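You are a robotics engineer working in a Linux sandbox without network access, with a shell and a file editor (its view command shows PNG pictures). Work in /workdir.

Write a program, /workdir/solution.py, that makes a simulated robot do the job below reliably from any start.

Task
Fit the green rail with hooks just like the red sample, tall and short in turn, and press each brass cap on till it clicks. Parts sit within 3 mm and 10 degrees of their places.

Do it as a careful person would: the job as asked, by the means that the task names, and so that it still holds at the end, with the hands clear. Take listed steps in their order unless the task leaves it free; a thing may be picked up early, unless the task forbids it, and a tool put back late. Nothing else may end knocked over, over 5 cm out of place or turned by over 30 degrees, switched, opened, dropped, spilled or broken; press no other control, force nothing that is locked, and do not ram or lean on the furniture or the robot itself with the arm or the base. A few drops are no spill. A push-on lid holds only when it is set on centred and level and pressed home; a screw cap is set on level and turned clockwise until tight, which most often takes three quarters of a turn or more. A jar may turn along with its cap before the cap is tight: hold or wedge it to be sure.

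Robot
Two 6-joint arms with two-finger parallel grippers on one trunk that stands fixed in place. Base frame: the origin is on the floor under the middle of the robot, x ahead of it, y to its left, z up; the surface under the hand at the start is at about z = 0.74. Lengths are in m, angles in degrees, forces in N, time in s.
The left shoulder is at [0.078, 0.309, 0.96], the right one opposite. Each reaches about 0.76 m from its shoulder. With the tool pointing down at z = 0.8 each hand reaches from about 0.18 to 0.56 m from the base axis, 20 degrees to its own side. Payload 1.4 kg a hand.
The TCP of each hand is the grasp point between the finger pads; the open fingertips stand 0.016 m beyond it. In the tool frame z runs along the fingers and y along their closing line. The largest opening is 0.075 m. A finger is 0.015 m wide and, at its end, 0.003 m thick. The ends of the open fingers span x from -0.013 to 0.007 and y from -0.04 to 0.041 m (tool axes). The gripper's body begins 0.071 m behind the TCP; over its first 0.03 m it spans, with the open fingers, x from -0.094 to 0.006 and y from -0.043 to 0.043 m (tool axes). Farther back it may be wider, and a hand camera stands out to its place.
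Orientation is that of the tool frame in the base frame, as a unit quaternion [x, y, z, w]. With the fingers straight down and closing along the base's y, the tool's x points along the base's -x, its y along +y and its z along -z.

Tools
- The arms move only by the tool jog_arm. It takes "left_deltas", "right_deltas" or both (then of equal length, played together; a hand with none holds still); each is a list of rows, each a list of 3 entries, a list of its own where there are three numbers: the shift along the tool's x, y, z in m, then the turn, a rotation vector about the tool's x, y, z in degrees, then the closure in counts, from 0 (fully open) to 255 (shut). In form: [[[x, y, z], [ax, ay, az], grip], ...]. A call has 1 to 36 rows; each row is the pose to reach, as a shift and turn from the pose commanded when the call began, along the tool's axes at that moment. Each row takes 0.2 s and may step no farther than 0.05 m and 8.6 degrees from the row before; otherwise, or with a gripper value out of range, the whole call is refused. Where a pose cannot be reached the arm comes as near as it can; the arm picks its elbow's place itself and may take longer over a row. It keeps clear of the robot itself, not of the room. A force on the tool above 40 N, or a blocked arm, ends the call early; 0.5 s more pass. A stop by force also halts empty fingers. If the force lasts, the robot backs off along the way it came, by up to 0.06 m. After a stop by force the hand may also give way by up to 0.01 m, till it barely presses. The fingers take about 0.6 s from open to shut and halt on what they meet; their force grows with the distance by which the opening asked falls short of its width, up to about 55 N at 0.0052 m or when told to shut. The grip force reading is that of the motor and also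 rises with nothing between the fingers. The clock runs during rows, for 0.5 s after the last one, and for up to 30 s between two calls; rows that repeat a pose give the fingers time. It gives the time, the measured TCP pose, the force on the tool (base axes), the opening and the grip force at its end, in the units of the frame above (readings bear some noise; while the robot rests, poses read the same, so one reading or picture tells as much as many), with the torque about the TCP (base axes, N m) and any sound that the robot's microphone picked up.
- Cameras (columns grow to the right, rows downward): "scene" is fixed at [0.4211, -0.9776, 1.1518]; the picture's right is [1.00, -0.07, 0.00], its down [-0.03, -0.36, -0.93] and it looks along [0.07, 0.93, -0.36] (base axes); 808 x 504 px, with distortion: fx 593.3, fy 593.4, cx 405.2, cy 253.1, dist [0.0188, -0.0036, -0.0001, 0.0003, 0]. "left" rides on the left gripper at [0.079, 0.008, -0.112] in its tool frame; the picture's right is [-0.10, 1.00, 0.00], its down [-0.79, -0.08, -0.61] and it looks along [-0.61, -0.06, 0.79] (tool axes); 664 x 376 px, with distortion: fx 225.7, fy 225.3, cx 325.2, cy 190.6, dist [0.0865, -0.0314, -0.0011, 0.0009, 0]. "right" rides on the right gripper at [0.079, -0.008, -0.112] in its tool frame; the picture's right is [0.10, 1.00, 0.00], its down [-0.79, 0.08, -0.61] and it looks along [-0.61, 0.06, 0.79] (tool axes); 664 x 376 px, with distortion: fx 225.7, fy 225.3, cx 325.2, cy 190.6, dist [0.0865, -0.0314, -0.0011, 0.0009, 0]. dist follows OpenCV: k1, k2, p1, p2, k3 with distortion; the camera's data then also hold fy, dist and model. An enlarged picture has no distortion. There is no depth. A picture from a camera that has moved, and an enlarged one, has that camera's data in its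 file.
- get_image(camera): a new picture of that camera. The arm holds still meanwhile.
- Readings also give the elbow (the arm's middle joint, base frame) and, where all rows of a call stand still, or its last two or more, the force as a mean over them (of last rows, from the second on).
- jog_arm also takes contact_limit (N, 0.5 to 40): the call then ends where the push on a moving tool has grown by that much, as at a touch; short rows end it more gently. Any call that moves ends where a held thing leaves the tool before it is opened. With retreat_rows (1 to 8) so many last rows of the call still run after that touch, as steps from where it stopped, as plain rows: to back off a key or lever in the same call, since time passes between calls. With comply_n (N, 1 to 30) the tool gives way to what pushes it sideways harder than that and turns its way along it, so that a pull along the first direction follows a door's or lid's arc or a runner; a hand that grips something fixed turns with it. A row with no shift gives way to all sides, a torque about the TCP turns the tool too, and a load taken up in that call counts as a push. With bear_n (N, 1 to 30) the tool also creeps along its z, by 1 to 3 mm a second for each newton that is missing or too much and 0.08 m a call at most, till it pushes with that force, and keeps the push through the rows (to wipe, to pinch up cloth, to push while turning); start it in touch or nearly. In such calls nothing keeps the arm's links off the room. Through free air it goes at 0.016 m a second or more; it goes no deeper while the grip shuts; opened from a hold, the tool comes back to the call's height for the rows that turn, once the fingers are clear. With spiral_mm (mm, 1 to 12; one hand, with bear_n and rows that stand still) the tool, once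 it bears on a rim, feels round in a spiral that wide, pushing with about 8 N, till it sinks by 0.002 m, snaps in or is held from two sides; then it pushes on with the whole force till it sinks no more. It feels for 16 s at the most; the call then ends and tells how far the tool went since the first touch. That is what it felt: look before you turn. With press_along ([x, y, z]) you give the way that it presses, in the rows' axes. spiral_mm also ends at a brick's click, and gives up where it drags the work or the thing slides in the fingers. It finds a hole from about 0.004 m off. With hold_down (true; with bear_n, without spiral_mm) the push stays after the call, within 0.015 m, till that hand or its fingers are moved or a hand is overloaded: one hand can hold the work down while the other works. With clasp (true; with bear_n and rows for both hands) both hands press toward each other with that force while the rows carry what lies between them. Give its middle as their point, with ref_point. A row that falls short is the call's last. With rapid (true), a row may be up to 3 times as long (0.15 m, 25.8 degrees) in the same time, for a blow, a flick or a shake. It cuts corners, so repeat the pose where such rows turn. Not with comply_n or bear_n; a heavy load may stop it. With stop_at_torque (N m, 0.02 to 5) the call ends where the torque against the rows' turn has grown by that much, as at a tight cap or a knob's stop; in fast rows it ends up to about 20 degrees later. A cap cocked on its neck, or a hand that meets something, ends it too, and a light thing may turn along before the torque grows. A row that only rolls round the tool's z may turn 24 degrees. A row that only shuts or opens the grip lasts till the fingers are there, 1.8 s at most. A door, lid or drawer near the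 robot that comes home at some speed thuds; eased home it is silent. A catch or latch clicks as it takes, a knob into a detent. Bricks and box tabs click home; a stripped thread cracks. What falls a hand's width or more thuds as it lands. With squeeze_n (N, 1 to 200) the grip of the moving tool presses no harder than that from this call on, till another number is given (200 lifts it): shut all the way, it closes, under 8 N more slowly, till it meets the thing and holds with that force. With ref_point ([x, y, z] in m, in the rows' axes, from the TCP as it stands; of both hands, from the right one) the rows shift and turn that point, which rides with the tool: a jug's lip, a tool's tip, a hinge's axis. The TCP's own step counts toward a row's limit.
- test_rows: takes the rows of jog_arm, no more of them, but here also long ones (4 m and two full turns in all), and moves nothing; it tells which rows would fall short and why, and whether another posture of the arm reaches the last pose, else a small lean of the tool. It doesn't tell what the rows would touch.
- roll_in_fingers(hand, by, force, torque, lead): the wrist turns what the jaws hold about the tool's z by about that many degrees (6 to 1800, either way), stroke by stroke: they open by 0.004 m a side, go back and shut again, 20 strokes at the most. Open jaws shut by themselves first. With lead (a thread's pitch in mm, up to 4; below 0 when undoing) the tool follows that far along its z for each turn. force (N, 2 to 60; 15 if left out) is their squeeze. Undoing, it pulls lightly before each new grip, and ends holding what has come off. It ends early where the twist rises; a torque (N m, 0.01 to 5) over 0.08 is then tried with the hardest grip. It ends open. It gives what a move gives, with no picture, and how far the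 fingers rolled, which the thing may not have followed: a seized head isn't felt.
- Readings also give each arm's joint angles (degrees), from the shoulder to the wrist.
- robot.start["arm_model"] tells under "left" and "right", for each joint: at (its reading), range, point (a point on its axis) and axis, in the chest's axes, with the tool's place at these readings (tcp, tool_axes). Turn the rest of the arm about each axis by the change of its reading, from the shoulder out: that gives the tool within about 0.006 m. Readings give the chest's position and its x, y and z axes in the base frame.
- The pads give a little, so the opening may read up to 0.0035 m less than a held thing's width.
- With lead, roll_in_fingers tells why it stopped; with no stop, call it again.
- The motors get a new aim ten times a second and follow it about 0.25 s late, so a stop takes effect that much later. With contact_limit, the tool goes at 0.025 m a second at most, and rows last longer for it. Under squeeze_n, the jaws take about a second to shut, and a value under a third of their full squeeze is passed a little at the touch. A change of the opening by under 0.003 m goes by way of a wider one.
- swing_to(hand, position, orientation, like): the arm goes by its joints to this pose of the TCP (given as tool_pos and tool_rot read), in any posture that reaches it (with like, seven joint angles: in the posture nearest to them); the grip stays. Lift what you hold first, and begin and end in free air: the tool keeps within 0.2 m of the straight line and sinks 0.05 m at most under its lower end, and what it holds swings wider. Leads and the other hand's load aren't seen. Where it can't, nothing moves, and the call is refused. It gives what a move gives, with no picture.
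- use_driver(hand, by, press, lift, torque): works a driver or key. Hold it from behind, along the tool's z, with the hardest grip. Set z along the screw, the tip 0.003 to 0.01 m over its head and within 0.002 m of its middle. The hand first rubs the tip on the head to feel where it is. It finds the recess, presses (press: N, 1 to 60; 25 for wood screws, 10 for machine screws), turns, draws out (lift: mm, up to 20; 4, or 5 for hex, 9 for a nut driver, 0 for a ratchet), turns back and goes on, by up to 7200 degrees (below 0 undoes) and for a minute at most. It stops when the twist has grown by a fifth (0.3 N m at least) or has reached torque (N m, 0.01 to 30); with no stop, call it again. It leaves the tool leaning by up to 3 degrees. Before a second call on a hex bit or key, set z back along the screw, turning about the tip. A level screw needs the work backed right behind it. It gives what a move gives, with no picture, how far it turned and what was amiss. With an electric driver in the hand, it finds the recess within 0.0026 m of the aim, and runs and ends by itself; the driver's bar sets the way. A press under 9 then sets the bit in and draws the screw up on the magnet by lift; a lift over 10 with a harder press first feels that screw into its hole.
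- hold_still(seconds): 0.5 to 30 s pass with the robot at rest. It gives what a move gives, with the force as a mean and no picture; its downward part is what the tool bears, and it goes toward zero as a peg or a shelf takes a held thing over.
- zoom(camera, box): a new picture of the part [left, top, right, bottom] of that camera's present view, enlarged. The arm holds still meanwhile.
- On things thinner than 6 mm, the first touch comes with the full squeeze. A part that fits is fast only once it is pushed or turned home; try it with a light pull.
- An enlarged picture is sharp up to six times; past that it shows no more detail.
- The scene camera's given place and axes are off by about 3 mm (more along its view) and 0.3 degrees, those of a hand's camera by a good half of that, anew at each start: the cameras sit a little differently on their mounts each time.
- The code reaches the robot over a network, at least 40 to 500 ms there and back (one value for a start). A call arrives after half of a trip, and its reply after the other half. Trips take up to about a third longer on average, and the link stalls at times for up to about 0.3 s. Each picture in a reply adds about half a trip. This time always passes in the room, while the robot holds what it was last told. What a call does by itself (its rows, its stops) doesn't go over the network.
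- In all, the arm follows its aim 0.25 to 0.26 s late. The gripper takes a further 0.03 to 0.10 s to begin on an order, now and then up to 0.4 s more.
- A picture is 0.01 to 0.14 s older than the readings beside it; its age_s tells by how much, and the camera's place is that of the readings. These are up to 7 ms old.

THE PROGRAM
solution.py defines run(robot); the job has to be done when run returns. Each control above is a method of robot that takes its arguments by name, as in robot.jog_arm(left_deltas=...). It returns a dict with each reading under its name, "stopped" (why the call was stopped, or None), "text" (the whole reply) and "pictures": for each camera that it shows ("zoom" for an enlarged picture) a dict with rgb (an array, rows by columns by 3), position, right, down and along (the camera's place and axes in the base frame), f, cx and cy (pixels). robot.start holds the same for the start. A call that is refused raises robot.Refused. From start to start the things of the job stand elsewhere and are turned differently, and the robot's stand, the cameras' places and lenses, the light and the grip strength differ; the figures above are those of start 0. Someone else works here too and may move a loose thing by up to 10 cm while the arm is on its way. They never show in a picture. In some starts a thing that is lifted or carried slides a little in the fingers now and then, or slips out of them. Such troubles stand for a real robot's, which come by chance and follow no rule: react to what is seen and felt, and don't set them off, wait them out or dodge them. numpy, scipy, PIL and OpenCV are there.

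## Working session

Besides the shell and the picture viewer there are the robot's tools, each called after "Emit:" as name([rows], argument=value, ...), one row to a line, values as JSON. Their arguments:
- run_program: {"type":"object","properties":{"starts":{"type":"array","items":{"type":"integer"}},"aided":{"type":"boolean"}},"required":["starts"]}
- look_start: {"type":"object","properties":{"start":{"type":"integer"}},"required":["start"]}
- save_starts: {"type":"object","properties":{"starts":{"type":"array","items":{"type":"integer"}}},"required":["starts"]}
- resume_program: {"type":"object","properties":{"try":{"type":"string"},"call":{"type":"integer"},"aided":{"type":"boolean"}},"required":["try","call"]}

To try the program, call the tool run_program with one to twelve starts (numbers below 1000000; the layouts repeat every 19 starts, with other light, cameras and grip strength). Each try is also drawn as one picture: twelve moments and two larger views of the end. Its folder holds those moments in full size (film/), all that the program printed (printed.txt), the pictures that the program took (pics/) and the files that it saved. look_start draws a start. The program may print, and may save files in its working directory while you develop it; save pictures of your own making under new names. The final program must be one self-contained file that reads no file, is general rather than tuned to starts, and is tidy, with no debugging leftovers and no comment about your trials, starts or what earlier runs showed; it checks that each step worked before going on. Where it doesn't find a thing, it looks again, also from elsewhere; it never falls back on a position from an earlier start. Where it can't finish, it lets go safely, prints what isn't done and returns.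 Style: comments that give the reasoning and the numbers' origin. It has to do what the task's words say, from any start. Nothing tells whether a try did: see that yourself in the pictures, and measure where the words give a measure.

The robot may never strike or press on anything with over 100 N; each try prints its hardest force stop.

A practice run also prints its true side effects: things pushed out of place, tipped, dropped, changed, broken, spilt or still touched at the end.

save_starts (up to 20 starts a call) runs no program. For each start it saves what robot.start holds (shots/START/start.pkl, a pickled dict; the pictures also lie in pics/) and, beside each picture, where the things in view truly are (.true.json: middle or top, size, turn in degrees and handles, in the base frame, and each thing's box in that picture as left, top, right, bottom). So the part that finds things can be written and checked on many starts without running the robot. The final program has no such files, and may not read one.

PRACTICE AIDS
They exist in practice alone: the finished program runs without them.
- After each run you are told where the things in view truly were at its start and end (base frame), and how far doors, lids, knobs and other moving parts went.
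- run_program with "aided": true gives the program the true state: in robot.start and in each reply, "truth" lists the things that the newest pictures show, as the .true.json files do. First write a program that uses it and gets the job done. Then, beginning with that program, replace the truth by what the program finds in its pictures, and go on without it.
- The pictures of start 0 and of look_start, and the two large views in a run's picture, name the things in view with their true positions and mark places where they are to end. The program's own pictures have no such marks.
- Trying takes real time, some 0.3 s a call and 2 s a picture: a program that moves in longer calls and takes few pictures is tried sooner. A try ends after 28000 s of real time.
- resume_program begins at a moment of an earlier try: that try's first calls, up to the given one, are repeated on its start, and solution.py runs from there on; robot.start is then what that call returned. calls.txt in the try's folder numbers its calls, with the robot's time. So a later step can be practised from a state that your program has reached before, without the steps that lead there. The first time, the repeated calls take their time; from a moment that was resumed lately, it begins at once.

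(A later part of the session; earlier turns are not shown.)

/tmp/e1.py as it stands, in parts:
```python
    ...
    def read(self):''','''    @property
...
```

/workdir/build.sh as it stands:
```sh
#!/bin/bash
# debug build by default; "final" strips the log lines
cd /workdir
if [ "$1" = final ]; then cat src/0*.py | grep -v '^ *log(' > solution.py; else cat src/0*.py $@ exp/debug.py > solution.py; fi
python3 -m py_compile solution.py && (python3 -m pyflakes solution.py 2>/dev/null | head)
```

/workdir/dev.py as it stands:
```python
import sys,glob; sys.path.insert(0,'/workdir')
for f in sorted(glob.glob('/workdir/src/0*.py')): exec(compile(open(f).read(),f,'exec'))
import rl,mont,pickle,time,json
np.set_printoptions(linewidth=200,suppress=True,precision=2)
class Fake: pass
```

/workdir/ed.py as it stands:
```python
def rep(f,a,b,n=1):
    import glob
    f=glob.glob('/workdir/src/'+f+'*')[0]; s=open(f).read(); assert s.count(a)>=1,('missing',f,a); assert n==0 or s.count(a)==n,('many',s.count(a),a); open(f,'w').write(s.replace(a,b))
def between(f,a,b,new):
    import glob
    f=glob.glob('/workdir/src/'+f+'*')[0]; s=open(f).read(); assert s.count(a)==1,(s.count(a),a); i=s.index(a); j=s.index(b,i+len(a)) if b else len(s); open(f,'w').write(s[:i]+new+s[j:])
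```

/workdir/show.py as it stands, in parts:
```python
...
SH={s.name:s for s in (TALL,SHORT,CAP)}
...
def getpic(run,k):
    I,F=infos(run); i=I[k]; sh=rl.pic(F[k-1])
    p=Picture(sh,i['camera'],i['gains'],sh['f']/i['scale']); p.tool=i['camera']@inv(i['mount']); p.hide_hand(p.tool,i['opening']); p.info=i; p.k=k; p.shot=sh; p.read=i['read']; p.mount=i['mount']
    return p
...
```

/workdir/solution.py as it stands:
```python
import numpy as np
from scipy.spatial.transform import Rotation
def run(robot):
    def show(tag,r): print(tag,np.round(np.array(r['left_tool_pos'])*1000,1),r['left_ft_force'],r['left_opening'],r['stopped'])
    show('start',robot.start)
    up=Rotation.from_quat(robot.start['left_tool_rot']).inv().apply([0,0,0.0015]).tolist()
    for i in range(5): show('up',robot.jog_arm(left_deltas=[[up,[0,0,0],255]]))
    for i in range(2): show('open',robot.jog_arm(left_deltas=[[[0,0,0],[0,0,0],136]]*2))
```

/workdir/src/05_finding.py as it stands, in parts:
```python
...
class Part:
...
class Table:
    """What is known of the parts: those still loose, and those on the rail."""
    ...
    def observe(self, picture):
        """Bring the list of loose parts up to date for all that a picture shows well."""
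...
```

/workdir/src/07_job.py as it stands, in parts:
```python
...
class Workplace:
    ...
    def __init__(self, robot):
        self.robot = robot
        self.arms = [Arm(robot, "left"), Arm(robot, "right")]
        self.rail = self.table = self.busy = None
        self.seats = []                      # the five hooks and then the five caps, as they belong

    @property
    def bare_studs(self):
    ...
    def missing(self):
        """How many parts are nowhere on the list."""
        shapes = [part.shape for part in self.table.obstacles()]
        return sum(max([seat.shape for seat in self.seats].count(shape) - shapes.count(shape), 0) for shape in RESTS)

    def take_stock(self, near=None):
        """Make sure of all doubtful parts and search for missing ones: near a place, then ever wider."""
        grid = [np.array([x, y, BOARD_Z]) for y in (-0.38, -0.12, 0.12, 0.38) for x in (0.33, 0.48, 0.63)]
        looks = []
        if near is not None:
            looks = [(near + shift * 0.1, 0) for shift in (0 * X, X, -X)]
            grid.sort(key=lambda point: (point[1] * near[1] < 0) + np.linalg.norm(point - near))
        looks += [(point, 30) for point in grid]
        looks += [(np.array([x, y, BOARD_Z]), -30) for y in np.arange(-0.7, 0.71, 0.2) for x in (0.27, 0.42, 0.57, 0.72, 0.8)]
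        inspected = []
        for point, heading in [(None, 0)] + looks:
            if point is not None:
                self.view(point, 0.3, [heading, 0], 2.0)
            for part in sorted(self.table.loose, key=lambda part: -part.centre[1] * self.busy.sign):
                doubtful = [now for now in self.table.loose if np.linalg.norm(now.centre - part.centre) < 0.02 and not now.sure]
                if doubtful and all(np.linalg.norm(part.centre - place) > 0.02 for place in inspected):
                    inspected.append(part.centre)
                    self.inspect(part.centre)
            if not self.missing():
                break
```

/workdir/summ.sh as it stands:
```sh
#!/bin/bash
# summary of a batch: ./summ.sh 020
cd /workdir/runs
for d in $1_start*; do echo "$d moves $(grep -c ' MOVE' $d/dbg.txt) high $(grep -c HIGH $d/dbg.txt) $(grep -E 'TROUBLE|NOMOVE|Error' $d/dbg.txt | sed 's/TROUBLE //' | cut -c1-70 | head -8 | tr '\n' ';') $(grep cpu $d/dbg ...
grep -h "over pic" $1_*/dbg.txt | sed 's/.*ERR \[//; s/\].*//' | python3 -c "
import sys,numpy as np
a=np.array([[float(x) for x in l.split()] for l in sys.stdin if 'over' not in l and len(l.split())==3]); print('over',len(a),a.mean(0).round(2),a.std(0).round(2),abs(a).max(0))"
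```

```bash
cd /workdir && grep -n "lost\|def ease\|dark_wire\|fixed_steel\|take_stock" src/0*.py | cut -c1-150
```

```text
src/02_picture.py:96:        self.dark_wire = False                               # wire that lies along the pads mirrors their black
src/02_picture.py:155:        return np.maximum(steel, np.clip((self.dark - 0.5) / 0.3, 0, 1) if self.dark_wire else 0) * self.clear
src/04_arm.py:291:    def ease(self, idle):
src/05_finding.py:192:        fixed_steel = np.zeros(free.shape, np.uint8)         # a loose cap may lie on this
src/05_finding.py:199:                    fixed_steel |= cover
src/05_finding.py:201:            cv2.circle(fixed_steel, (int(pixel[0]), int(pixel[1])), int(5 * MM * scale), 1, -1)
src/05_finding.py:203:        found += self.find_hooks(picture, free & (fixed_steel == 0))
src/07_job.py:169:    def take_stock(self, near=None):
src/08_handling.py:43:        self.take_stock()
src/08_handling.py:76:            self.take_stock(goal.centre)
src/08_handling.py:84:            self.take_stock(self.set_down(arm, move.result))
src/08_handling.py:156:        flat = picture.dark_wire = part.shape is not CAP and arm.opening > part.shape.width - 4 * MM
src/08_handling.py:302:        self.take_stock(place)
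```

```bash
cd /workdir && PYTHONPATH=. python3 - <<'E'
from ed import *
rep('07','''            if not self.missing():
                break
''','''            if self.missing() <= self.lost:
                break
        self.lost = self.missing()
''')
rep('07','''        self.seats = []                      # the five hooks and then the five caps, as they belong
''','''        self.seats = []                      # the five hooks and then the five caps, as they belong
        self.lost = 0                        # parts that a whole search did not find: sought again when needed
''')
rep('08','''            self.take_stock(goal.centre)
''','''            self.lost = 0
            self.take_stock(goal.centre)
''')
E
export OMP_NUM_THREADS=1; cat regress.py | head -40; cat > t3.py <<'E'
exec(open('/workdir/show.py').read().split("if __name__")[0])
for k in (126,127,128):
    p=getpic('021_start34',k); tb=Table(p.info['rail']); tb.fitted=[Part(SH[n],f,'fitted') for n,f in p.info['fitted']]
    tb.observe(p); print(k,[(q.shape.name,q.rest,(q.centre*1000).round(),round(q.match,2)) for q in tb.loose])
E
python3 t3.py
```

```text
exec(open('/workdir/show.py').read().split("if __name__")[0])
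from multiprocessing import Pool
NM={'tall wire hook':TALL,'short wire hook':SHORT,'brass dome cap':CAP}
def railtrue(run):
    return pose([*[o['centre'] for i in infos(run)[0].values() for o in i['truth'] or [] if o['name']=='green rail'][0][:2],0])
def one(a):
    run,k=a; cv2.setNumThreads(1); p=getpic(run,k); rail=p.info['rail']; T=Table(rail); T.fitted=[Part(SH[n],f,'upright',[]) for n,f in p.info['fitted']]; T.observe(p); out=[]; used=set()
    for o in p.info['truth']:
        if o['name'] in NM:
            c=apply(rail@inv(railtrue(run)),o['centre']); s=NM[o['name']]
            if any(np.linalg.norm(q.centre-c)<0.015 for q in T.fitted): continue
            q=[q for q in T.loose if np.linalg.norm(q.centre-c)<0.03 and (q.shape is CAP)==(s is CAP)]; q.sort(key=lambda q:np.linalg.norm(q.centre-c))
            sc=p.project(c)[1]/1000; tag=f"{run[:3]}_{run.split('start')[1]}:{k} {s.name[:5]} t{o['tilt']} sc{sc:.1f}"
            if q:
                q=q[0]; used.add(q); tilt=np.arccos(np.clip(q.pose[2,2],-1,1))/DEG
                ok=q.shape is s and abs(tilt-o['tilt'])<12 and not (q.rest=='leaning' and o['tilt']%90<3)
                out.append(('ok' if ok else 'wrong',s.name,q.shape.match(p,q.pose),tag+f" -> {q.shape.name[:5]} {q.rest} {tilt:.0f} {q.shape.match(p,q.pose):.2f}"))
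            elif T.well_seen(p,c+CORNERS*0.02,1.0): out.append(('miss',s.name,0,tag))
    out+=[('extra',q.shape.name,0,f"{run[:3]}_{run.split('start')[1]}:{k} {q.shape.name} {q.rest} {q.centre.round(2)} {q.shape.match(p,q.pose):.2f}") for q in T.loose if q not in used]
    return out
if __name__=='__main__':
    runs=[r.split('/')[-1] for a in sys.argv[1:] for r in sorted(glob.glob('runs/'+a))]
    jobs=[(r,k) for r in runs for k,i in infos(r)[0].items() if 'rail' in i]; t=time.time()
    R=sum(Pool(2).map(one,jobs,1),[])
    print(len(jobs),'pics',f'{time.time()-t:.0f}s',{k:sum(r[0]==k for r in R) for k in ('ok','wrong','miss','extra')},{n:np.percentile([r[2] for r in R if r[0]=='ok' and r[1]==n],[5,50]) for n in SH})
    print(' | '.join(r[0]+' '+r[3] for r in R if r[0]!='ok')[:3500])
126 [('cap', 'upright', array([472.,  39., 773.]), np.float64(0.92))]
127 [('cap', 'upright', array([472.,  39., 773.]), np.float64(0.92))]
128 [('cap', 'upright', array([472.,  40., 773.]), np.float64(0.92))]
```

```bash
cd /workdir && export OMP_NUM_THREADS=1; timeout 550 python3 regress.py '021_start3[1359]' '021_start2*' | cut -c1-1800; ./build.sh
```

```text
329 pics 96s {'ok': 504, 'wrong': 49, 'miss': 7, 'extra': 1} {'tall hook': array([0.83, 0.96]), 'short hook': array([0.82, 0.96]), 'cap': array([0.72, 0.93])}
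wrong 021_31:12 short t0 sc1.1 -> short leaning 173 1.00 | wrong 021_31:19 short t0 sc1.5 -> short leaning 1 0.98 | wrong 021_31:32 cap t0 sc1.1 -> cap dome 180 0.88 | wrong 021_31:35 cap t0 sc1.2 -> cap dome 180 0.92 | wrong 021_31:36 cap t0 sc1.1 -> cap dome 180 0.88 | wrong 021_31:40 cap t0 sc1.1 -> cap dome 180 0.91 | wrong 021_31:82 tall  t0 sc3.6 -> tall  leaning 1 1.00 | wrong 021_31:85 short t0 sc3.9 -> short back 90 0.81 | miss 021_31:97 tall  t0 sc3.2 | miss 021_31:101 tall  t0 sc3.2 | miss 021_31:105 tall  t0 sc3.2 | wrong 021_33:36 cap t0 sc2.0 -> cap dome 180 0.95 | wrong 021_35:35 tall  t0 sc1.1 -> short upright 0 0.66 | wrong 021_35:36 cap t0 sc1.4 -> cap dome 180 0.91 | extra 021_35:36 short hook leaning [0.58 0.08 0.77] 0.87 | wrong 021_35:51 tall  t0 sc4.8 -> short upright 0 0.94 | wrong 021_35:76 tall  t0 sc3.4 -> tall  leaning 1 1.00 | miss 021_35:92 tall  t0 sc3.3 | wrong 021_39:12 cap t0 sc1.4 -> cap rim 90 0.77 | wrong 021_39:14 tall  t0 sc1.5 -> short upright 0 0.75 | wrong 021_39:14 cap t0 sc1.3 -> cap dome 180 0.88 | wrong 021_39:15 cap t0 sc1.5 -> cap rim 90 0.86 | wrong 021_39:16 tall  t0 sc1.2 -> short upright 0 0.65 | wrong 021_39:19 cap t0 sc2.2 -> cap leaning 138 0.79 | wrong 021_39:34 tall  t0 sc1.2 -> tall  leaning 0 0.89 | wrong 021_39:35 cap t0 sc1.6 -> cap dome 180 0.95 | wrong 021_39:40 cap t0 sc1.4 -> cap dome 180 0.96 | miss 021_39:54 tall  t0 sc3.3 | wrong 021_39:70 tall  t0 sc3.3 -> short ends 139 0.82 | wrong 021_39:71 tall  t0 sc3.3 -> tall  leaning 1 0.96 | wrong 021_39:92 short t0 sc5.0 -> short ends 139 0.72 | wrong 021_26:15 cap t0 sc1.4 -> cap dome 180 0.84 | wrong 021_26:16 cap t0 sc1.4 -> cap rim 90 0.97 | wrong 021_26:16 cap t0 sc1.1 -> cap dome 180 0.95 | wrong 021_26:33 cap t0 sc1.9 -> cap dome 180 0.97 | wrong 021_2
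```

Emit:
run_program(starts=[34,26,40,41,42,43,44,47,48,49], aided=true)

```text
start 34: the program ran to its end; ended at 1361 s after 666 calls; force stops 0; side effects: none; picture: runs/024_start34/film.png
truly, at the start (base frame, m): tall wire hook middle [0.546, 0.09, 0.777], turned -150.0 degrees; short wire hook middle [0.441, -0.286, 0.766], turned -4.0 degrees; tall wire hook middle [0.618, -0.283, 0.777], turned 14.0 degrees; short wire hook middle [0.474, 0.269, 0.766], turned 58.0 degrees; tall wire hook middle [0.59, 0.247, 0.777], turned 151.0 degrees; brass dome cap middle [0.588, -0.179, 0.759], turned 116.0 degrees; brass dome cap middle [0.39, -0.019, 0.752], turned -29.0 degrees; brass dome cap middle [0.61, 0.022, 0.759], turned -19.0 degrees; brass dome cap middle [0.374, -0.298, 0.747], turned 102.0 degrees; brass dome cap middle [0.363, 0.08, 0.747], turned -165.0 degrees; green rail middle [0.453, -0.05, 0.763], turned -90.0 degrees; hook rail job board middle [0.671, -0.05, 0.786], turned -90.0 degrees
truly, at the end (base frame, m): tall wire hook middle [0.456, -0.049, 0.789], turned -90.0 degrees; short wire hook middle [0.454, -0.133, 0.778], turned -90.0 degrees; tall wire hook middle [0.456, -0.217, 0.789], turned -90.0 degrees; short wire hook middle [0.454, 0.034, 0.778], turned -90.0 degrees; tall wire hook middle [0.455, 0.118, 0.789], turned -89.0 degrees; brass dome cap middle [0.468, -0.218, 0.774], turned 174.0 degrees; brass dome cap middle [0.468, -0.134, 0.774], turned -60.0 degrees; brass dome cap middle [0.468, 0.034, 0.774], turned -2.0 degrees; brass dome cap middle [0.468, -0.05, 0.774], turned 64.0 degrees; brass dome cap middle [0.468, 0.118, 0.774], turned 145.0 degrees

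start 26: the program ran to its end; ended at 1131 s after 614 calls; force stops 0; side effects: none; picture: runs/024_start26/film.png
truly, at the start (base frame, m): tall wire hook middle [0.573, 0.103, 0.777], turned -99.0 degrees; short wire hook middle [0.503, -0.263, 0.766], turned 161.0 degrees; tall wire hook middle [0.498, -0.177, 0.777], turned 103.0 degrees; short wire hook middle [0.43, 0.364, 0.766], turned 115.0 degrees; tall wire hook middle [0.514, 0.216, 0.777], turned -55.0 degrees; brass dome cap middle [0.615, 0.156, 0.759], turned 149.0 degrees; brass dome cap middle [0.385, 0.029, 0.747], turned -139.0 degrees; brass dome cap middle [0.583, 0.262, 0.759], turned -80.0 degrees; brass dome cap middle [0.588, -0.277, 0.759], turned 115.0 degrees; brass dome cap middle [0.618, -0.015, 0.759], turned 63.0 degrees
truly, at the end (base frame, m): tall wire hook middle [0.456, 0.049, 0.789], turned -91.0 degrees; short wire hook middle [0.455, -0.034, 0.778], turned -89.0 degrees; tall wire hook middle [0.454, -0.118, 0.789], turned -91.0 degrees; short wire hook middle [0.454, 0.133, 0.778], turned -90.0 degrees; tall wire hook middle [0.455, 0.218, 0.789], turned -90.0 degrees; brass dome cap middle [0.468, 0.134, 0.774], turned 154.0 degrees; brass dome cap middle [0.468, -0.034, 0.774], turned -109.0 degrees; brass dome cap middle [0.468, 0.05, 0.774], turned -61.0 degrees; brass dome cap middle [0.468, -0.118, 0.774], turned 115.0 degrees; brass dome cap middle [0.708, -0.011, 0.759], turned 60.0 degrees
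Trying again: the right arm fell short of a pose.
Trying again: the tall hook has slid in the fingers.
Trying again: the cap has been moved.
Not done: the cap on stud 5 from the right.

start 40: the program ran to its end; ended at 1288 s after 606 calls; force stops 0; side effects: none; picture: runs/024_start40/film.png
truly, at the start (base frame, m): tall wire hook middle [0.427, -0.162, 0.765], turned -71.0 degrees; short wire hook middle [0.499, -0.419, 0.766], turned -12.0 degrees; tall wire hook middle [0.466, -0.356, 0.777], turned 165.0 degrees; short wire hook middle [0.689, 0.144, 0.766], turned -143.0 degrees; tall wire hook middle [0.569, 0.3, 0.777], turned -112.0 degrees; brass dome cap middle [0.673, -0.197, 0.759], turned -104.0 degrees; brass dome cap middle [0.692, -0.24, 0.759], turned -89.0 degrees; brass dome cap middle [0.426, -0.043, 0.747], turned 114.0 degrees; brass dome cap middle [0.62, -0.303, 0.759], turned -1.0 degrees; brass dome cap middle [0.548, -0.423, 0.759], turned -76.0 degrees; green rail middle [0.503, -0.1, 0.763], turned -90.0 degrees
truly, at the end (base frame, m): tall wire hook middle [0.504, -0.1, 0.789], turned -91.0 degrees; short wire hook middle [0.505, -0.185, 0.778], turned -92.0 degrees; tall wire hook middle [0.506, -0.267, 0.789], turned -90.0 degrees; short wire hook middle [0.505, -0.016, 0.778], turned -91.0 degrees; tall wire hook middle [0.505, 0.068, 0.789], turned -90.0 degrees; brass dome cap middle [0.518, -0.016, 0.774], turned -91.0 degrees; brass dome cap middle [0.518, -0.1, 0.774], turned 48.0 degrees; brass dome cap middle [0.518, 0.068, 0.774], turned 110.0 degrees; brass dome cap middle [0.518, -0.184, 0.774], turned -3.0 degrees; brass dome cap middle [0.518, -0.268, 0.774], turned -78.0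 degrees
Trying again: stopped in row 15 (right hand): the held thing left the tool; the commanded pose is now the measured one.

start 41: the program ran to its end; ended at 1268 s after 684 calls; force stops 0; side effects: none; picture: runs/024_start41/film.png
truly, at the start (base frame, m): tall wire hook middle [0.538, -0.004, 0.777], turned -4.0 degrees; short wire hook middle [0.427, -0.386, 0.766], turned -56.0 degrees; tall wire hook middle [0.593, -0.369, 0.777], turned -84.0 degrees; short wire hook middle [0.616, 0.127, 0.766], turned -14.0 degrees; tall wire hook middle [0.6, 0.026, 0.777], turned -2.0 degrees; brass dome cap middle [0.354, 0.12, 0.747], turned -23.0 degrees; brass dome cap middle [0.374, 0.119, 0.749], turned 112.0 degrees; brass dome cap middle [0.516, 0.117, 0.759], turned -48.0 degrees; brass dome cap middle [0.377, -0.242, 0.747], turned 120.0 degrees; brass dome cap middle [0.469, -0.331, 0.759], turned 170.0 degrees; green rail middle [0.453, -0.1, 0.763], turned -90.0 degrees; hook rail job board middle [0.671, -0.1, 0.786], turned -90.0 degrees
truly, at the end (base frame, m): tall wire hook middle [0.455, -0.099, 0.789], turned -92.0 degrees; short wire hook middle [0.455, -0.183, 0.778], turned -90.0 degrees; tall wire hook middle [0.455, -0.267, 0.789], turned -90.0 degrees; short wire hook middle [0.455, -0.016, 0.778], turned -91.0 degrees; tall wire hook middle [0.456, 0.069, 0.789], turned -90.0 degrees; brass dome cap middle [0.467, -0.1, 0.774], turned 126.0 degrees; brass dome cap middle [0.467, -0.016, 0.774], turned -75.0 degrees; brass dome cap middle [0.467, 0.068, 0.774], turned -40.0 degrees; brass dome cap middle [0.467, -0.184, 0.774], turned 121.0 degrees; brass dome cap middle [0.467, -0.268, 0.774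], turned -130.0 degrees; green rail middle [0.453, -0.1, 0.763], turned -90.0 degrees
Trying again: the short hook has slid in the fingers.

start 42: the program ran to its end; ended at 1219 s after 672 calls; force stops 0; side effects: none; picture: runs/024_start42/film.png
truly, at the start (base frame, m): tall wire hook middle [0.522, 0.336, 0.777], turned -54.0 degrees; short wire hook middle [0.42, -0.372, 0.766], turned 117.0 degrees; tall wire hook middle [0.378, -0.327, 0.765], turned -120.0 degrees; short wire hook middle [0.601, 0.064, 0.766], turned -117.0 degrees; tall wire hook middle [0.434, 0.292, 0.777], turned 46.0 degrees; brass dome cap middle [0.39, -0.187, 0.752], turned -168.0 degrees; brass dome cap middle [0.563, -0.233, 0.759], turned 157.0 degrees; brass dome cap middle [0.498, -0.288, 0.759], turned 178.0 degrees; brass dome cap middle [0.635, -0.143, 0.759], turned 163.0 degrees; brass dome cap middle [0.599, 0.016, 0.759], turned 49.0 degrees; green rail middle [0.453, -0.05, 0.763], turned -90.0 degrees
truly, at the end (base frame, m): tall wire hook middle [0.456, 0.117, 0.789], turned -90.0 degrees; short wire hook middle [0.455, -0.133, 0.778], turned -90.0 degrees; tall wire hook middle [0.455, -0.218, 0.789], turned -90.0 degrees; short wire hook middle [0.454, 0.034, 0.778], turned -89.0 degrees; tall wire hook middle [0.455, -0.05, 0.789], turned -91.0 degrees; brass dome cap middle [0.468, -0.05, 0.774], turned -78.0 degrees; brass dome cap middle [0.468, -0.134, 0.774], turned 156.0 degrees; brass dome cap middle [0.468, -0.218, 0.774], turned -133.0 degrees; brass dome cap middle [0.468, 0.034, 0.774], turned 163.0 degrees; brass dome cap middle [0.468, 0.118, 0.774], turned 68.0 degrees
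Trying again: the cap did not click.

start 43: the program ran to its end; ended at 1299 s after 756 calls; force stops 0; side effects: none; picture: runs/024_start43/film.png
truly, at the start (base frame, m): tall wire hook middle [0.624, 0.051, 0.777], turned 80.0 degrees; short wire hook middle [0.465, -0.345, 0.766], turned -132.0 degrees; tall wire hook middle [0.536, -0.29, 0.777], turned -48.0 degrees; short wire hook middle [0.635, -0.03, 0.766], turned 89.0 degrees; tall wire hook middle [0.504, 0.284, 0.777], turned 104.0 degrees; brass dome cap middle [0.375, 0.154, 0.747], turned 86.0 degrees; brass dome cap middle [0.371, -0.087, 0.747], turned -20.0 degrees; brass dome cap middle [0.639, -0.226, 0.759], turned 3.0 degrees; brass dome cap middle [0.541, 0.08, 0.759], turned -161.0 degrees; brass dome cap middle [0.595, -0.304, 0.759], turned -166.0 degrees; green rail middle [0.453, -0.05, 0.763], turned -90.0 degrees; hook rail job board middle [0.671, -0.05, 0.786], turned -90.0 degrees
truly, at the end (base frame, m): tall wire hook middle [0.455, -0.05, 0.789], turned -91.0 degrees; short wire hook middle [0.455, -0.134, 0.778], turned -90.0 degrees; tall wire hook middle [0.455, -0.218, 0.789], turned -91.0 degrees; short wire hook middle [0.454, 0.033, 0.778], turned -90.0 degrees; tall wire hook middle [0.455, 0.118, 0.789], turned -90.0 degrees; brass dome cap middle [0.467, 0.034, 0.774], turned 57.0 degrees; brass dome cap middle [0.467, -0.134, 0.774], turned -3.0 degrees; brass dome cap middle [0.467, -0.218, 0.774], turned -10.0 degrees; brass dome cap middle [0.467, 0.118, 0.774], turned -142.0 degrees; brass dome cap middle [0.467, -0.05, 0.774], turned -95.0 degrees
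Trying again: stopped in row 9 (left hand): the held thing left the tool; the commanded pose is now the measured one.
Trying again: the cap has been moved.

start 44: the program ran to its end; ended at 1051 s after 615 calls; force stops 0; side effects: none; picture: runs/024_start44/film.png
truly, at the start (base frame, m): tall wire hook middle [0.599, 0.133, 0.777], turned 163.0 degrees; short wire hook middle [0.575, -0.148, 0.766], turned 103.0 degrees; tall wire hook middle [0.464, -0.239, 0.777], turned 28.0 degrees; short wire hook middle [0.483, 0.287, 0.766], turned -74.0 degrees; tall wire hook middle [0.536, 0.097, 0.777], turned -21.0 degrees; brass dome cap middle [0.638, 0.065, 0.759], turned 132.0 degrees; brass dome cap middle [0.367, -0.034, 0.747], turned 97.0 degrees; brass dome cap middle [0.608, 0.228, 0.759], turned 174.0 degrees; brass dome cap middle [0.505, -0.309, 0.759], turned -69.0 degrees; brass dome cap middle [0.588, 0.015, 0.759], turned 125.0 degrees; green rail middle [0.453, 0.0, 0.763], turned -90.0 degrees; hook rail job board middle [0.671, 0.0, 0.786], turned -90.0 degrees
truly, at the end (base frame, m): tall wire hook middle [0.456, -0.001, 0.789], turned -89.0 degrees; short wire hook middle [0.456, -0.084, 0.778], turned -90.0 degrees; tall wire hook middle [0.454, -0.168, 0.789], turned -90.0 degrees; short wire hook middle [0.456, 0.084, 0.778], turned -90.0 degrees; tall wire hook middle [0.455, 0.168, 0.789], turned -89.0 degrees; brass dome cap middle [0.468, 0.084, 0.774], turned 141.0 degrees; brass dome cap middle [0.468, -0.084, 0.774], turned 79.0 degrees; brass dome cap middle [0.468, 0.168, 0.774], turned 174.0 degrees; brass dome cap middle [0.468, -0.168, 0.774], turned -70.0 degrees; brass dome cap middle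 [0.468, 0.0, 0.774], turned 152.0 degrees

start 47: the program ran to its end; ended at 1140 s after 611 calls; force stops 0; side effects: none; picture: runs/024_start47/film.png
truly, at the start (base frame, m): tall wire hook middle [0.345, -0.111, 0.747], turned 3.0 degrees; short wire hook middle [0.358, -0.199, 0.754], turned -40.0 degrees; tall wire hook middle [0.52, -0.222, 0.777], turned 107.0 degrees; short wire hook middle [0.407, 0.227, 0.766], turned -180.0 degrees; tall wire hook middle [0.446, 0.223, 0.777], turned -40.0 degrees; brass dome cap middle [0.636, 0.058, 0.759], turned -48.0 degrees; brass dome cap middle [0.512, -0.315, 0.759], turned -97.0 degrees; brass dome cap middle [0.555, -0.351, 0.759], turned -34.0 degrees; brass dome cap middle [0.575, 0.171, 0.759], turned 85.0 degrees; brass dome cap middle [0.588, -0.054, 0.759], turned 1.0 degrees; green rail middle [0.453, -0.05, 0.763], turned -90.0 degrees
truly, at the end (base frame, m): tall wire hook middle [0.456, -0.05, 0.789], turned -91.0 degrees; short wire hook middle [0.454, -0.134, 0.778], turned -91.0 degrees; tall wire hook middle [0.456, -0.218, 0.789], turned -90.0 degrees; short wire hook middle [0.454, 0.034, 0.778], turned -89.0 degrees; tall wire hook middle [0.455, 0.118, 0.789], turned -90.0 degrees; brass dome cap middle [0.468, 0.034, 0.774], turned -151.0 degrees; brass dome cap middle [0.467, -0.134, 0.774], turned -79.0 degrees; brass dome cap middle [0.467, -0.218, 0.774], turned -33.0 degrees; brass dome cap middle [0.468, 0.118, 0.774], turned 103.0 degrees; brass dome cap middle [0.467, -0.05, 0.774], turned -20.0 degrees

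start 48: the program ran to its end; ended at 1421 s after 714 calls; force stops 0; side effects: none; picture: runs/024_start48/film.png
truly, at the start (base frame, m): tall wire hook middle [0.375, 0.231, 0.765], turned -89.0 degrees; short wire hook middle [0.641, -0.082, 0.766], turned -13.0 degrees; tall wire hook middle [0.497, -0.355, 0.777], turned 72.0 degrees; short wire hook middle [0.613, 0.282, 0.766], turned -2.0 degrees; tall wire hook middle [0.549, 0.357, 0.777], turned -136.0 degrees; brass dome cap middle [0.51, 0.303, 0.759], turned -104.0 degrees; brass dome cap middle [0.448, 0.256, 0.759], turned -75.0 degrees; brass dome cap middle [0.636, 0.013, 0.759], turned 152.0 degrees; brass dome cap middle [0.367, -0.063, 0.747], turned 77.0 degrees; brass dome cap middle [0.592, -0.112, 0.759], turned 22.0 degrees; green rail middle [0.453, -0.05, 0.763], turned -90.0 degrees; hook rail job board middle [0.671, -0.05, 0.786], turned -90.0 degrees
truly, at the end (base frame, m): tall wire hook middle [0.455, 0.118, 0.789], turned -90.0 degrees; short wire hook middle [0.455, -0.134, 0.778], turned -90.0 degrees; tall wire hook middle [0.454, -0.219, 0.789], turned -90.0 degrees; short wire hook middle [0.455, 0.034, 0.778], turned -89.0 degrees; tall wire hook middle [0.455, -0.051, 0.789], turned -90.0 degrees; brass dome cap middle [0.467, 0.118, 0.774], turned -115.0 degrees; brass dome cap middle [0.467, 0.034, 0.774], turned -134.0 degrees; brass dome cap middle [0.467, -0.05, 0.774], turned 72.0 degrees; brass dome cap middle [0.467, -0.134, 0.774], turned -23.0 degrees; brass dome cap middle [0.467, -0.218, 0.774], turned -8.0 degrees
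Trying again: the short hook has slid in the fingers.

start 49: the program ran to its end; ended at 1044 s after 621 calls; force stops 0; side effects: none; picture: runs/024_start49/film.png
truly, at the start (base frame, m): tall wire hook middle [0.504, 0.334, 0.777], turned -79.0 degrees; short wire hook middle [0.639, -0.325, 0.766], turned 104.0 degrees; tall wire hook middle [0.475, -0.299, 0.777], turned -100.0 degrees; short wire hook middle [0.427, 0.27, 0.754], turned 34.0 degrees; tall wire hook middle [0.515, 0.386, 0.777], turned 45.0 degrees; brass dome cap middle [0.647, 0.337, 0.759], turned -145.0 degrees; brass dome cap middle [0.573, 0.143, 0.759], turned 28.0 degrees; brass dome cap middle [0.584, -0.239, 0.759], turned -118.0 degrees; brass dome cap middle [0.415, -0.183, 0.747], turned -108.0 degrees; brass dome cap middle [0.416, -0.007, 0.747], turned 35.0 degrees
truly, at the end (base frame, m): tall wire hook middle [0.505, 0.168, 0.789], turned -89.0 degrees; short wire hook middle [0.505, -0.085, 0.778], turned -90.0 degrees; tall wire hook middle [0.505, -0.169, 0.789], turned -91.0 degrees; short wire hook middle [0.505, 0.083, 0.778], turned -91.0 degrees; tall wire hook middle [0.505, -0.001, 0.789], turned -89.0 degrees; brass dome cap middle [0.518, 0.168, 0.774], turned -147.0 degrees; brass dome cap middle [0.518, 0.084, 0.774], turned 27.0 degrees; brass dome cap middle [0.518, -0.084, 0.774], turned -118.0 degrees; brass dome cap middle [0.518, -0.168, 0.774], turned -177.0 degrees; brass dome cap middle [0.518, 0.0, 0.774], turned 112.0 degrees
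```

```bash
cd /workdir; ./summ.sh 024; grep -v lower runs/024_start26/dbg.txt | tail -42 | cut -c1-170
```

```text
024_start26 moves 14 high 0 [274 616s] the right arm fell short of a pose;[303 675s] the tall hook has slid in the fingers;[490 954s] the cap has been moved;[609 1121s] NOMOVE 9;[609 1121s] NOMOVE 9;[609 1121s] NOMOVE 9; cpu 57 MB 259
024_start34 moves 14 high 0  cpu 64 MB 266
024_start40 moves 13 high 0 [521 1129s] stopped in row 15 (right hand): the held thing left the to; cpu 47 MB 244
024_start41 moves 14 high 0 [225 510s] the short hook has slid in the fingers; cpu 64 MB 254
024_start42 moves 13 high 0 [517 980s] the cap did not click; cpu 53 MB 257
024_start43 moves 18 high 0 [245 515s] stopped in row 9 (left hand): the held thing left the tool;;[489 911s] the cap has been moved; cpu 74 MB 377
024_start44 moves 13 high 0  cpu 56 MB 256
024_start47 moves 13 high 0  cpu 57 MB 384
024_start48 moves 15 high 0 [383 844s] the short hook has slid in the fingers; cpu 71 MB 263
024_start49 moves 13 high 0  cpu 43 MB 253
over 100 [-0.22  0.01 -0.12] [0.78 0.67 0.68] [2.7 1.6 2.5]
[463 919s] sighted pic101 fitted [-0.5 -0.2 0.3] [-0.4 0.7 -0.6] 0.99 ERR [-0.1 0.2 -0.5] tilt 0/1 yaw -0
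[467 924s] over pic103 [0.3 -0.2 0. ] ERR [-0.5 1.1 0.7] tilt 1/0
[478 933s] !! None ['heard: snap']
[485 941s] MOVE 6 right cap upright [618. -26. 759.1] w 22 lean 42 -> upright [310. 0. 747.]
[487 950s] pic104 0.1s 4 | cap upright [617 -28 759] 0.99
[490 954s] sighted pic105 upright [0. 0. 0.] [-0. 0. 0.] 0.00 ERR [91.2 2.8 -0.1] tilt 0/0
[490 954s] TROUBLE the cap has been moved
[496 964s] pic106 0.2s 4 | cap upright [709 -24 759] 0.99
[496 964s] MOVE 6 right cap upright [385.2 14.5 747. ] w 22 lean 12 -> fitted [466.8 -47.6 773.4]
[498 968s] pic107 0.3s 4 | cap upright [386 15 747] 0.97
[501 972s] sighted pic108 upright [-0.3 -0.4 0.2] [-0.4 0.1 -0. ] 0.94 ERR [-1.2 1.3 -0.2] tilt 0/0
[506 977s] shut 20.9 22.0 miss [0.3 -0.3 -0.2]
[510 983s] sighted pic110 held [-0.1 0.4 0. ] [-0. -0. -0.] 0.90 ERR [-0. 0.1 -0.4] tilt 0/0
[510 983s] sighted pic110 held [-0.1 0.4 -0.1] [-0.7 -0.7 -0. ] 0.89 ERR [-0. 0. -0.4] tilt 0/1
[510 983s] firm
[510 983s] sighted pic109 fitted [-0.5 0.3 1.3] [0.1 0.5 0.4] 1.00 ERR [0.9 -0.3 -1.6] tilt 0/1 yaw 1
[513 987s] over pic111 [-0.2 -0. -0.5] ERR [-0.1 -1.1 0. ] tilt 0/0
[525 997s] !! None ['heard: snap']
[532 1006s] MOVE 7 left cap upright [583.1 248.8 759. ] w 22 lean 18 -> fitted [467. 36.4 773.4]
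[536 1026s] pic112 0.1s 3 | cap upright [583 248 759] 0.98
[539 1032s] sighted pic113 upright [0.6 -0.3 -0.9] [0.1 0.4 0. ] 0.97 ERR [-0.6 0.5 0.9] tilt 0/0
[546 1040s] shut 20.7 22.0 miss [1.1 -0.1 0.2]
[550 1047s] sighted pic115 held [0.4 0.1 -0.3] [0.1 0.3 0. ] 0.88 ERR [-0.2 -0.9 -0.1] tilt 0/1
[550 1047s] sighted pic115 held [1.1 -0.1 -1. ] [-0.2 -0.1 0. ] 0.90 ERR [-1. -0.7 0.6] tilt 0/0
[550 1047s] firm
[550 1047s] sighted pic114 fitted [0.4 0.3 1.6] [-0.4 0.6 0.4] 0.86 ERR [1. -0.4 -1.8] tilt 0/1 yaw -0
[552 1049s] over pic116 [0.1 -0.4 -0.3] ERR [-0.3 -0.2 0.4] tilt 0/0
[564 1060s] !! None ['heard: snap']
[571 1068s] MOVE 8 left cap upright [614.7 142.8 759. ] w 22 lean 24 -> fitted [467.2 120.4 773.4]
[573 1075s] pic117 0.1s 2 | cap upright [617 144 759] 0.97
[576 1080s] sighted pic118 upright [-0.1 0. -1. ] [0.4 -0. -0. ] 0.94 ERR [-1.6 -2.1 0.9] tilt 0/0
[583 1088s] shut 20.3 22.0 miss [0.2 -0. 0.3]
[588 1101s] sighted pic120 held [1. -0.2 1. ] [0.1 0.3 0. ] 0.79 ERR [-0.4 0.8 1.3] tilt 0/1
[588 1101s] sighted pic120 held [1.5 -0.4 0.6] [-0.2 0.5 0. ] 0.79 ERR [-1. 1.1 1.7] tilt 0/1
[588 1101s] firm
[588 1101s] sighted pic119 fitted [-1. -0.7 1. ] [0.1 0.6 -0.5] 0.82 ERR [0.3 0.8 -1.3] tilt 0/1 yaw 0
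[590 1103s] over pic121 [0.1 -0.1 0.4] ERR [-0.6 0. 2. ] tilt 1/0
[602 1113s] !! None ['heard: snap']
[609 1121s] NOMOVE 9
[609 1121s] NOMOVE 9
[609 1121s] NOMOVE 9
[614 1131s] cpu 57.073809595 MB 259.932
```

```bash
cd /workdir && n=$(grep -n "did not click" runs/024_start42/dbg.txt | head -1 | cut -d: -f1); sed -n "$((n-75)),$((n+30))p" runs/024_start42/dbg.txt | cut -c1-170
```

```text
[386 804s] shut 13.5 14.2 miss [-0.1 -0.3 -0.6]
[390 809s] sighted pic88 held [0.5 0.1 0.5] [0.3 -0.3 0.1] 0.99 ERR [0.2 0. -0.5] tilt 1/0 yaw -0
[390 809s] sighted pic88 held [1. 0. 0.1] [0.2 -0.2 0.1] 0.99 ERR [-0.3 0. -0.1] tilt 1/0 yaw -0
[390 809s] firm
[392 812s] over pic89 [0.3 -0.2 -0. ] ERR [0.2 -0.3 -0.4] tilt 1/0 yaw -0
[394 814s] lower 774.4 1.2 1.0
[395 815s] lower 773.2 1.2 0.6
[396 816s] lower 771.2 0.4 1.3
[397 817s] lower 770.4 0.8 1.8
[398 818s] lower 770.4 2.0 4.9
[402 823s] sighted pic90 fitted [1.3 0.5 0.1] [0.6 0.8 -1. ] 0.91 ERR [-1. -1.2 -0.4] tilt 0/1 yaw 1
[402 823s] MOVE 5 right cap upright [498.6 -271. 759. ] w 22 lean 0 -> fitted [468.8 -200. 773.4]
[405 833s] pic91 0.2s 5 | cap upright [499 -272 759] 1.00 ; cap upright [565 -217 759] 0.99
[408 839s] sighted pic92 upright [-0.2 1.1 1.2] [0.2 -0.2 0. ] 0.99 ERR [0.6 0.4 -1.2] tilt 0/0
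[416 848s] shut 20.8 22.0 miss [0.1 0.3 -0.5]
[420 854s] sighted pic94 held [-0.3 0.6 0.2] [0.1 -0. -0. ] 0.87 ERR [-0.1 -0.1 -0.8] tilt 0/0
[420 854s] sighted pic94 held [-0.8 0.9 1.1] [-0.1 -1.5 -0. ] 0.88 ERR [0.5 -0.4 -1.7] tilt 0/2
[420 854s] firm
[420 854s] sighted pic93 fitted [0.2 0.3 0.7] [0.8 0.2 -0.5] 0.64 ERR [0.2 -0.1 -1. ] tilt 0/1 yaw 0
[426 860s] over pic95 [-0.5 -0.2 -0.1] ERR [0.1 -0.1 -0.2] tilt 0/0
[428 862s] lower 779.3 0.6 1.1
[429 863s] lower 778.0 0.7 -0.1
[430 864s] lower 776.0 0.2 1.2
[431 865s] lower 774.2 -0.0 -0.8
[432 866s] lower 773.1 0.4 -0.4
[433 867s] lower 770.9 -0.3 0.5
[434 868s] lower 770.5 0.8 2.4
[435 869s] lower 770.0 1.8 5.1
[436 870s] lower 769.5 1.5 2.1
[437 870s] lower 769.0 3.0 3.2
[438 871s] !! None ['heard: snap']
[438 871s] lower 768.0 4.0 4.1
[439 872s] lower 767.6 1.6 4.7
[445 880s] MOVE 6 right cap upright [564.8 -216.6 759. ] w 22 lean 12 -> fitted [469. -116. 773.4]
[447 886s] pic96 0.1s 4 | cap upright [564 -215 759] 0.98
[450 890s] sighted pic97 upright [-0.7 -0.1 1. ] [-0.5 0.6 0. ] 0.90 ERR [1.2 -0. -1. ] tilt 0/1
[460 902s] shut 20.9 22.0 miss [-0.7 -0.2 -0.3]
[464 910s] sighted pic99 held [0.5 0.4 0.7] [0.2 -0.2 0. ] 0.86 ERR [0.2 0.2 -0.6] tilt 0/0
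[464 910s] sighted pic99 held [0.5 0.4 0.7] [1.5 -0.6 -0. ] 0.88 ERR [0.1 0.2 -0.6] tilt 0/1
[464 910s] firm
[464 910s] sighted pic98 fitted [-0.2 1. 0.6] [-1. 0.3 0.1] 0.99 ERR [-0.4 -0.1 -1. ] tilt 0/1 yaw -0
[470 917s] over pic100 [0.2 0. -0.3] ERR [-0. -0.1 0.2] tilt 0/0
[472 919s] lower 776.8 -0.5 0.3
[473 920s] lower 775.6 -0.2 -0.8
[474 921s] lower 773.3 -1.0 -0.1
[475 922s] lower 771.9 -0.9 0.1
[476 923s] lower 770.1 -1.2 1.6
[477 924s] lower 769.9 0.1 4.0
[478 924s] lower 769.6 1.3 6.2
[479 925s] lower 768.9 1.3 0.8
[480 926s] !! None ['heard: snap']
[480 926s] lower 767.6 2.0 0.8
[481 927s] lower 767.1 1.5 4.5
[486 934s] MOVE 7 right cap leaning [390.6 -167.9 752.4] w 22 lean 34 -> fitted [469.1 -32. 773.4]
[488 941s] pic101 0.4s 3 | cap leaning [392 -170 753] 0.88
[491 945s] sighted pic102 leaning [-1.5 1.6 -1.3] [-0.2 0.2 -0.2] 0.75 ERR [1.3 -0.6 0.6] tilt 39/44
[495 950s] shut 20.5 22.0 miss [0.3 -0.6 0.5]
[500 964s] sighted pic104 held [0.6 0.1 0.2] [0.2 -0.3 0. ] 0.88 ERR [-0.2 -0.6 -1.4] tilt 6/1
[500 964s] sighted pic104 held [0.1 0.1 0.6] [1.7 -6.5 0. ] 0.92 ERR [0.3 -0.6 -1.7] tilt 6/7
[500 964s] firm
[500 964s] sighted pic103 fitted [0.6 -1.1 1.1] [1.1 0.3 -0.4] 0.63 ERR [-0.2 0.3 -1.4] tilt 0/1 yaw 1
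[503 968s] over pic105 [-0.4 0.1 -0.2] ERR [0.8 -1.2 -1.1] tilt 6/0
[505 970s] lower 777.8 0.2 -0.3
[506 971s] lower 776.1 -0.0 -0.4
[507 972s] lower 775.3 0.8 1.5
[508 972s] lower 773.2 0.2 -0.3
[509 973s] lower 772.4 0.9 1.8
[510 974s] lower 771.9 1.9 4.6
[511 975s] lower 770.7 0.8 0.2
[512 976s] lower 770.3 2.4 0.8
[513 977s] lower 770.1 4.2 3.0
[514 978s] lower 769.7 5.8 5.0
[515 978s] lower 769.0 7.1 6.7
[516 979s] lower 768.5 8.6 11.0
[517 980s] lower 768.2 10.3 14.1
[517 980s] TROUBLE the cap did not click
[522 992s] sighted pic106 held [0.6 0.6 0.2] [0. -0.1 -0. ] 0.88 ERR [-1.3 0.2 -1.3] tilt 5/0
[522 992s] sighted pic106 held [0.9 0.6 0.8] [-1.1 0.6 0. ] 0.91 ERR [-1.6 0.2 -1.9] tilt 5/1
[522 992s] firm
[525 998s] lower 763.7 -0.5 0.3
[526 999s] lower 762.1 -0.9 -0.7
[527 1000s] lower 760.7 -1.1 -0.7
[528 1001s] lower 759.4 -1.2 -1.6
[529 1002s] lower 757.6 -1.8 -1.6
[530 1003s] lower 757.9 -0.3 0.0
[531 1004s] lower 757.0 -0.0 1.1
[532 1004s] lower 756.8 1.0 2.8
[533 1005s] lower 756.5 1.9 2.1
[534 1006s] lower 756.3 2.9 4.9
[538 1013s] pic107 0.2s 3 | cap upright [602 33 759] 0.99 ; cap upright [550 -30 759] 0.98
[541 1023s] sighted pic108 fitted [1.2 -1.3 0.3] [-0.3 0.2 0.8] 0.97 ERR [-0.8 0.2 -0.6] tilt 0/0 yaw 0
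[543 1025s] pic109 0.2s 3 | 
[543 1025s] MOVE 7 right cap upright [550. -29.5 759. ] w 22 lean 24 -> fitted [469.1 -32. 773.4]
[545 1031s] pic110 0.2s 3 | cap upright [549 -31 759] 0.97 ; cap upright [601 32 759] 0.99
[548 1035s] sighted pic111 upright [-0.1 -0.4 0.1] [-0. 0.4 0. ] 0.99 ERR [-0.1 2.1 -0.1] tilt 0/0
[553 1041s] shut 20.2 22.0 miss [0.9 0.2 -0.5]
[557 1049s] sighted pic113 held [0.4 0.4 0.3] [0.2 0.3 -0. ] 0.87 ERR [1.2 -1.1 -0.9] tilt 0/1
[557 1049s] sighted pic113 held [0.7 0.4 0.1] [0.9 0.6 -0. ] 0.92 ERR [0.9 -1.2 -0.7] tilt 0/1
[557 1049s] firm
[557 1049s] sighted pic112 fitted [0.3 -0.5 1.1] [-0.3 0.4 1. ] 0.96 ERR [0.1 -0.7 -1.4] tilt 0/1 yaw -0
[563 1055s] over pic114 [-0.1 -0.1 -0.4] ERR [0.1 -0.1 -0.9] tilt 0/0
[565 1058s] lower 779.7 0.3 0.3
[566 1058s] lower 777.7 -0.2 1.0
[567 1059s] lower 776.4 -0.0 0.7
[568 1060s] lower 774.5 -0.4 0.5
[569 1061s] lower 773.3 -0.0 1.4
```

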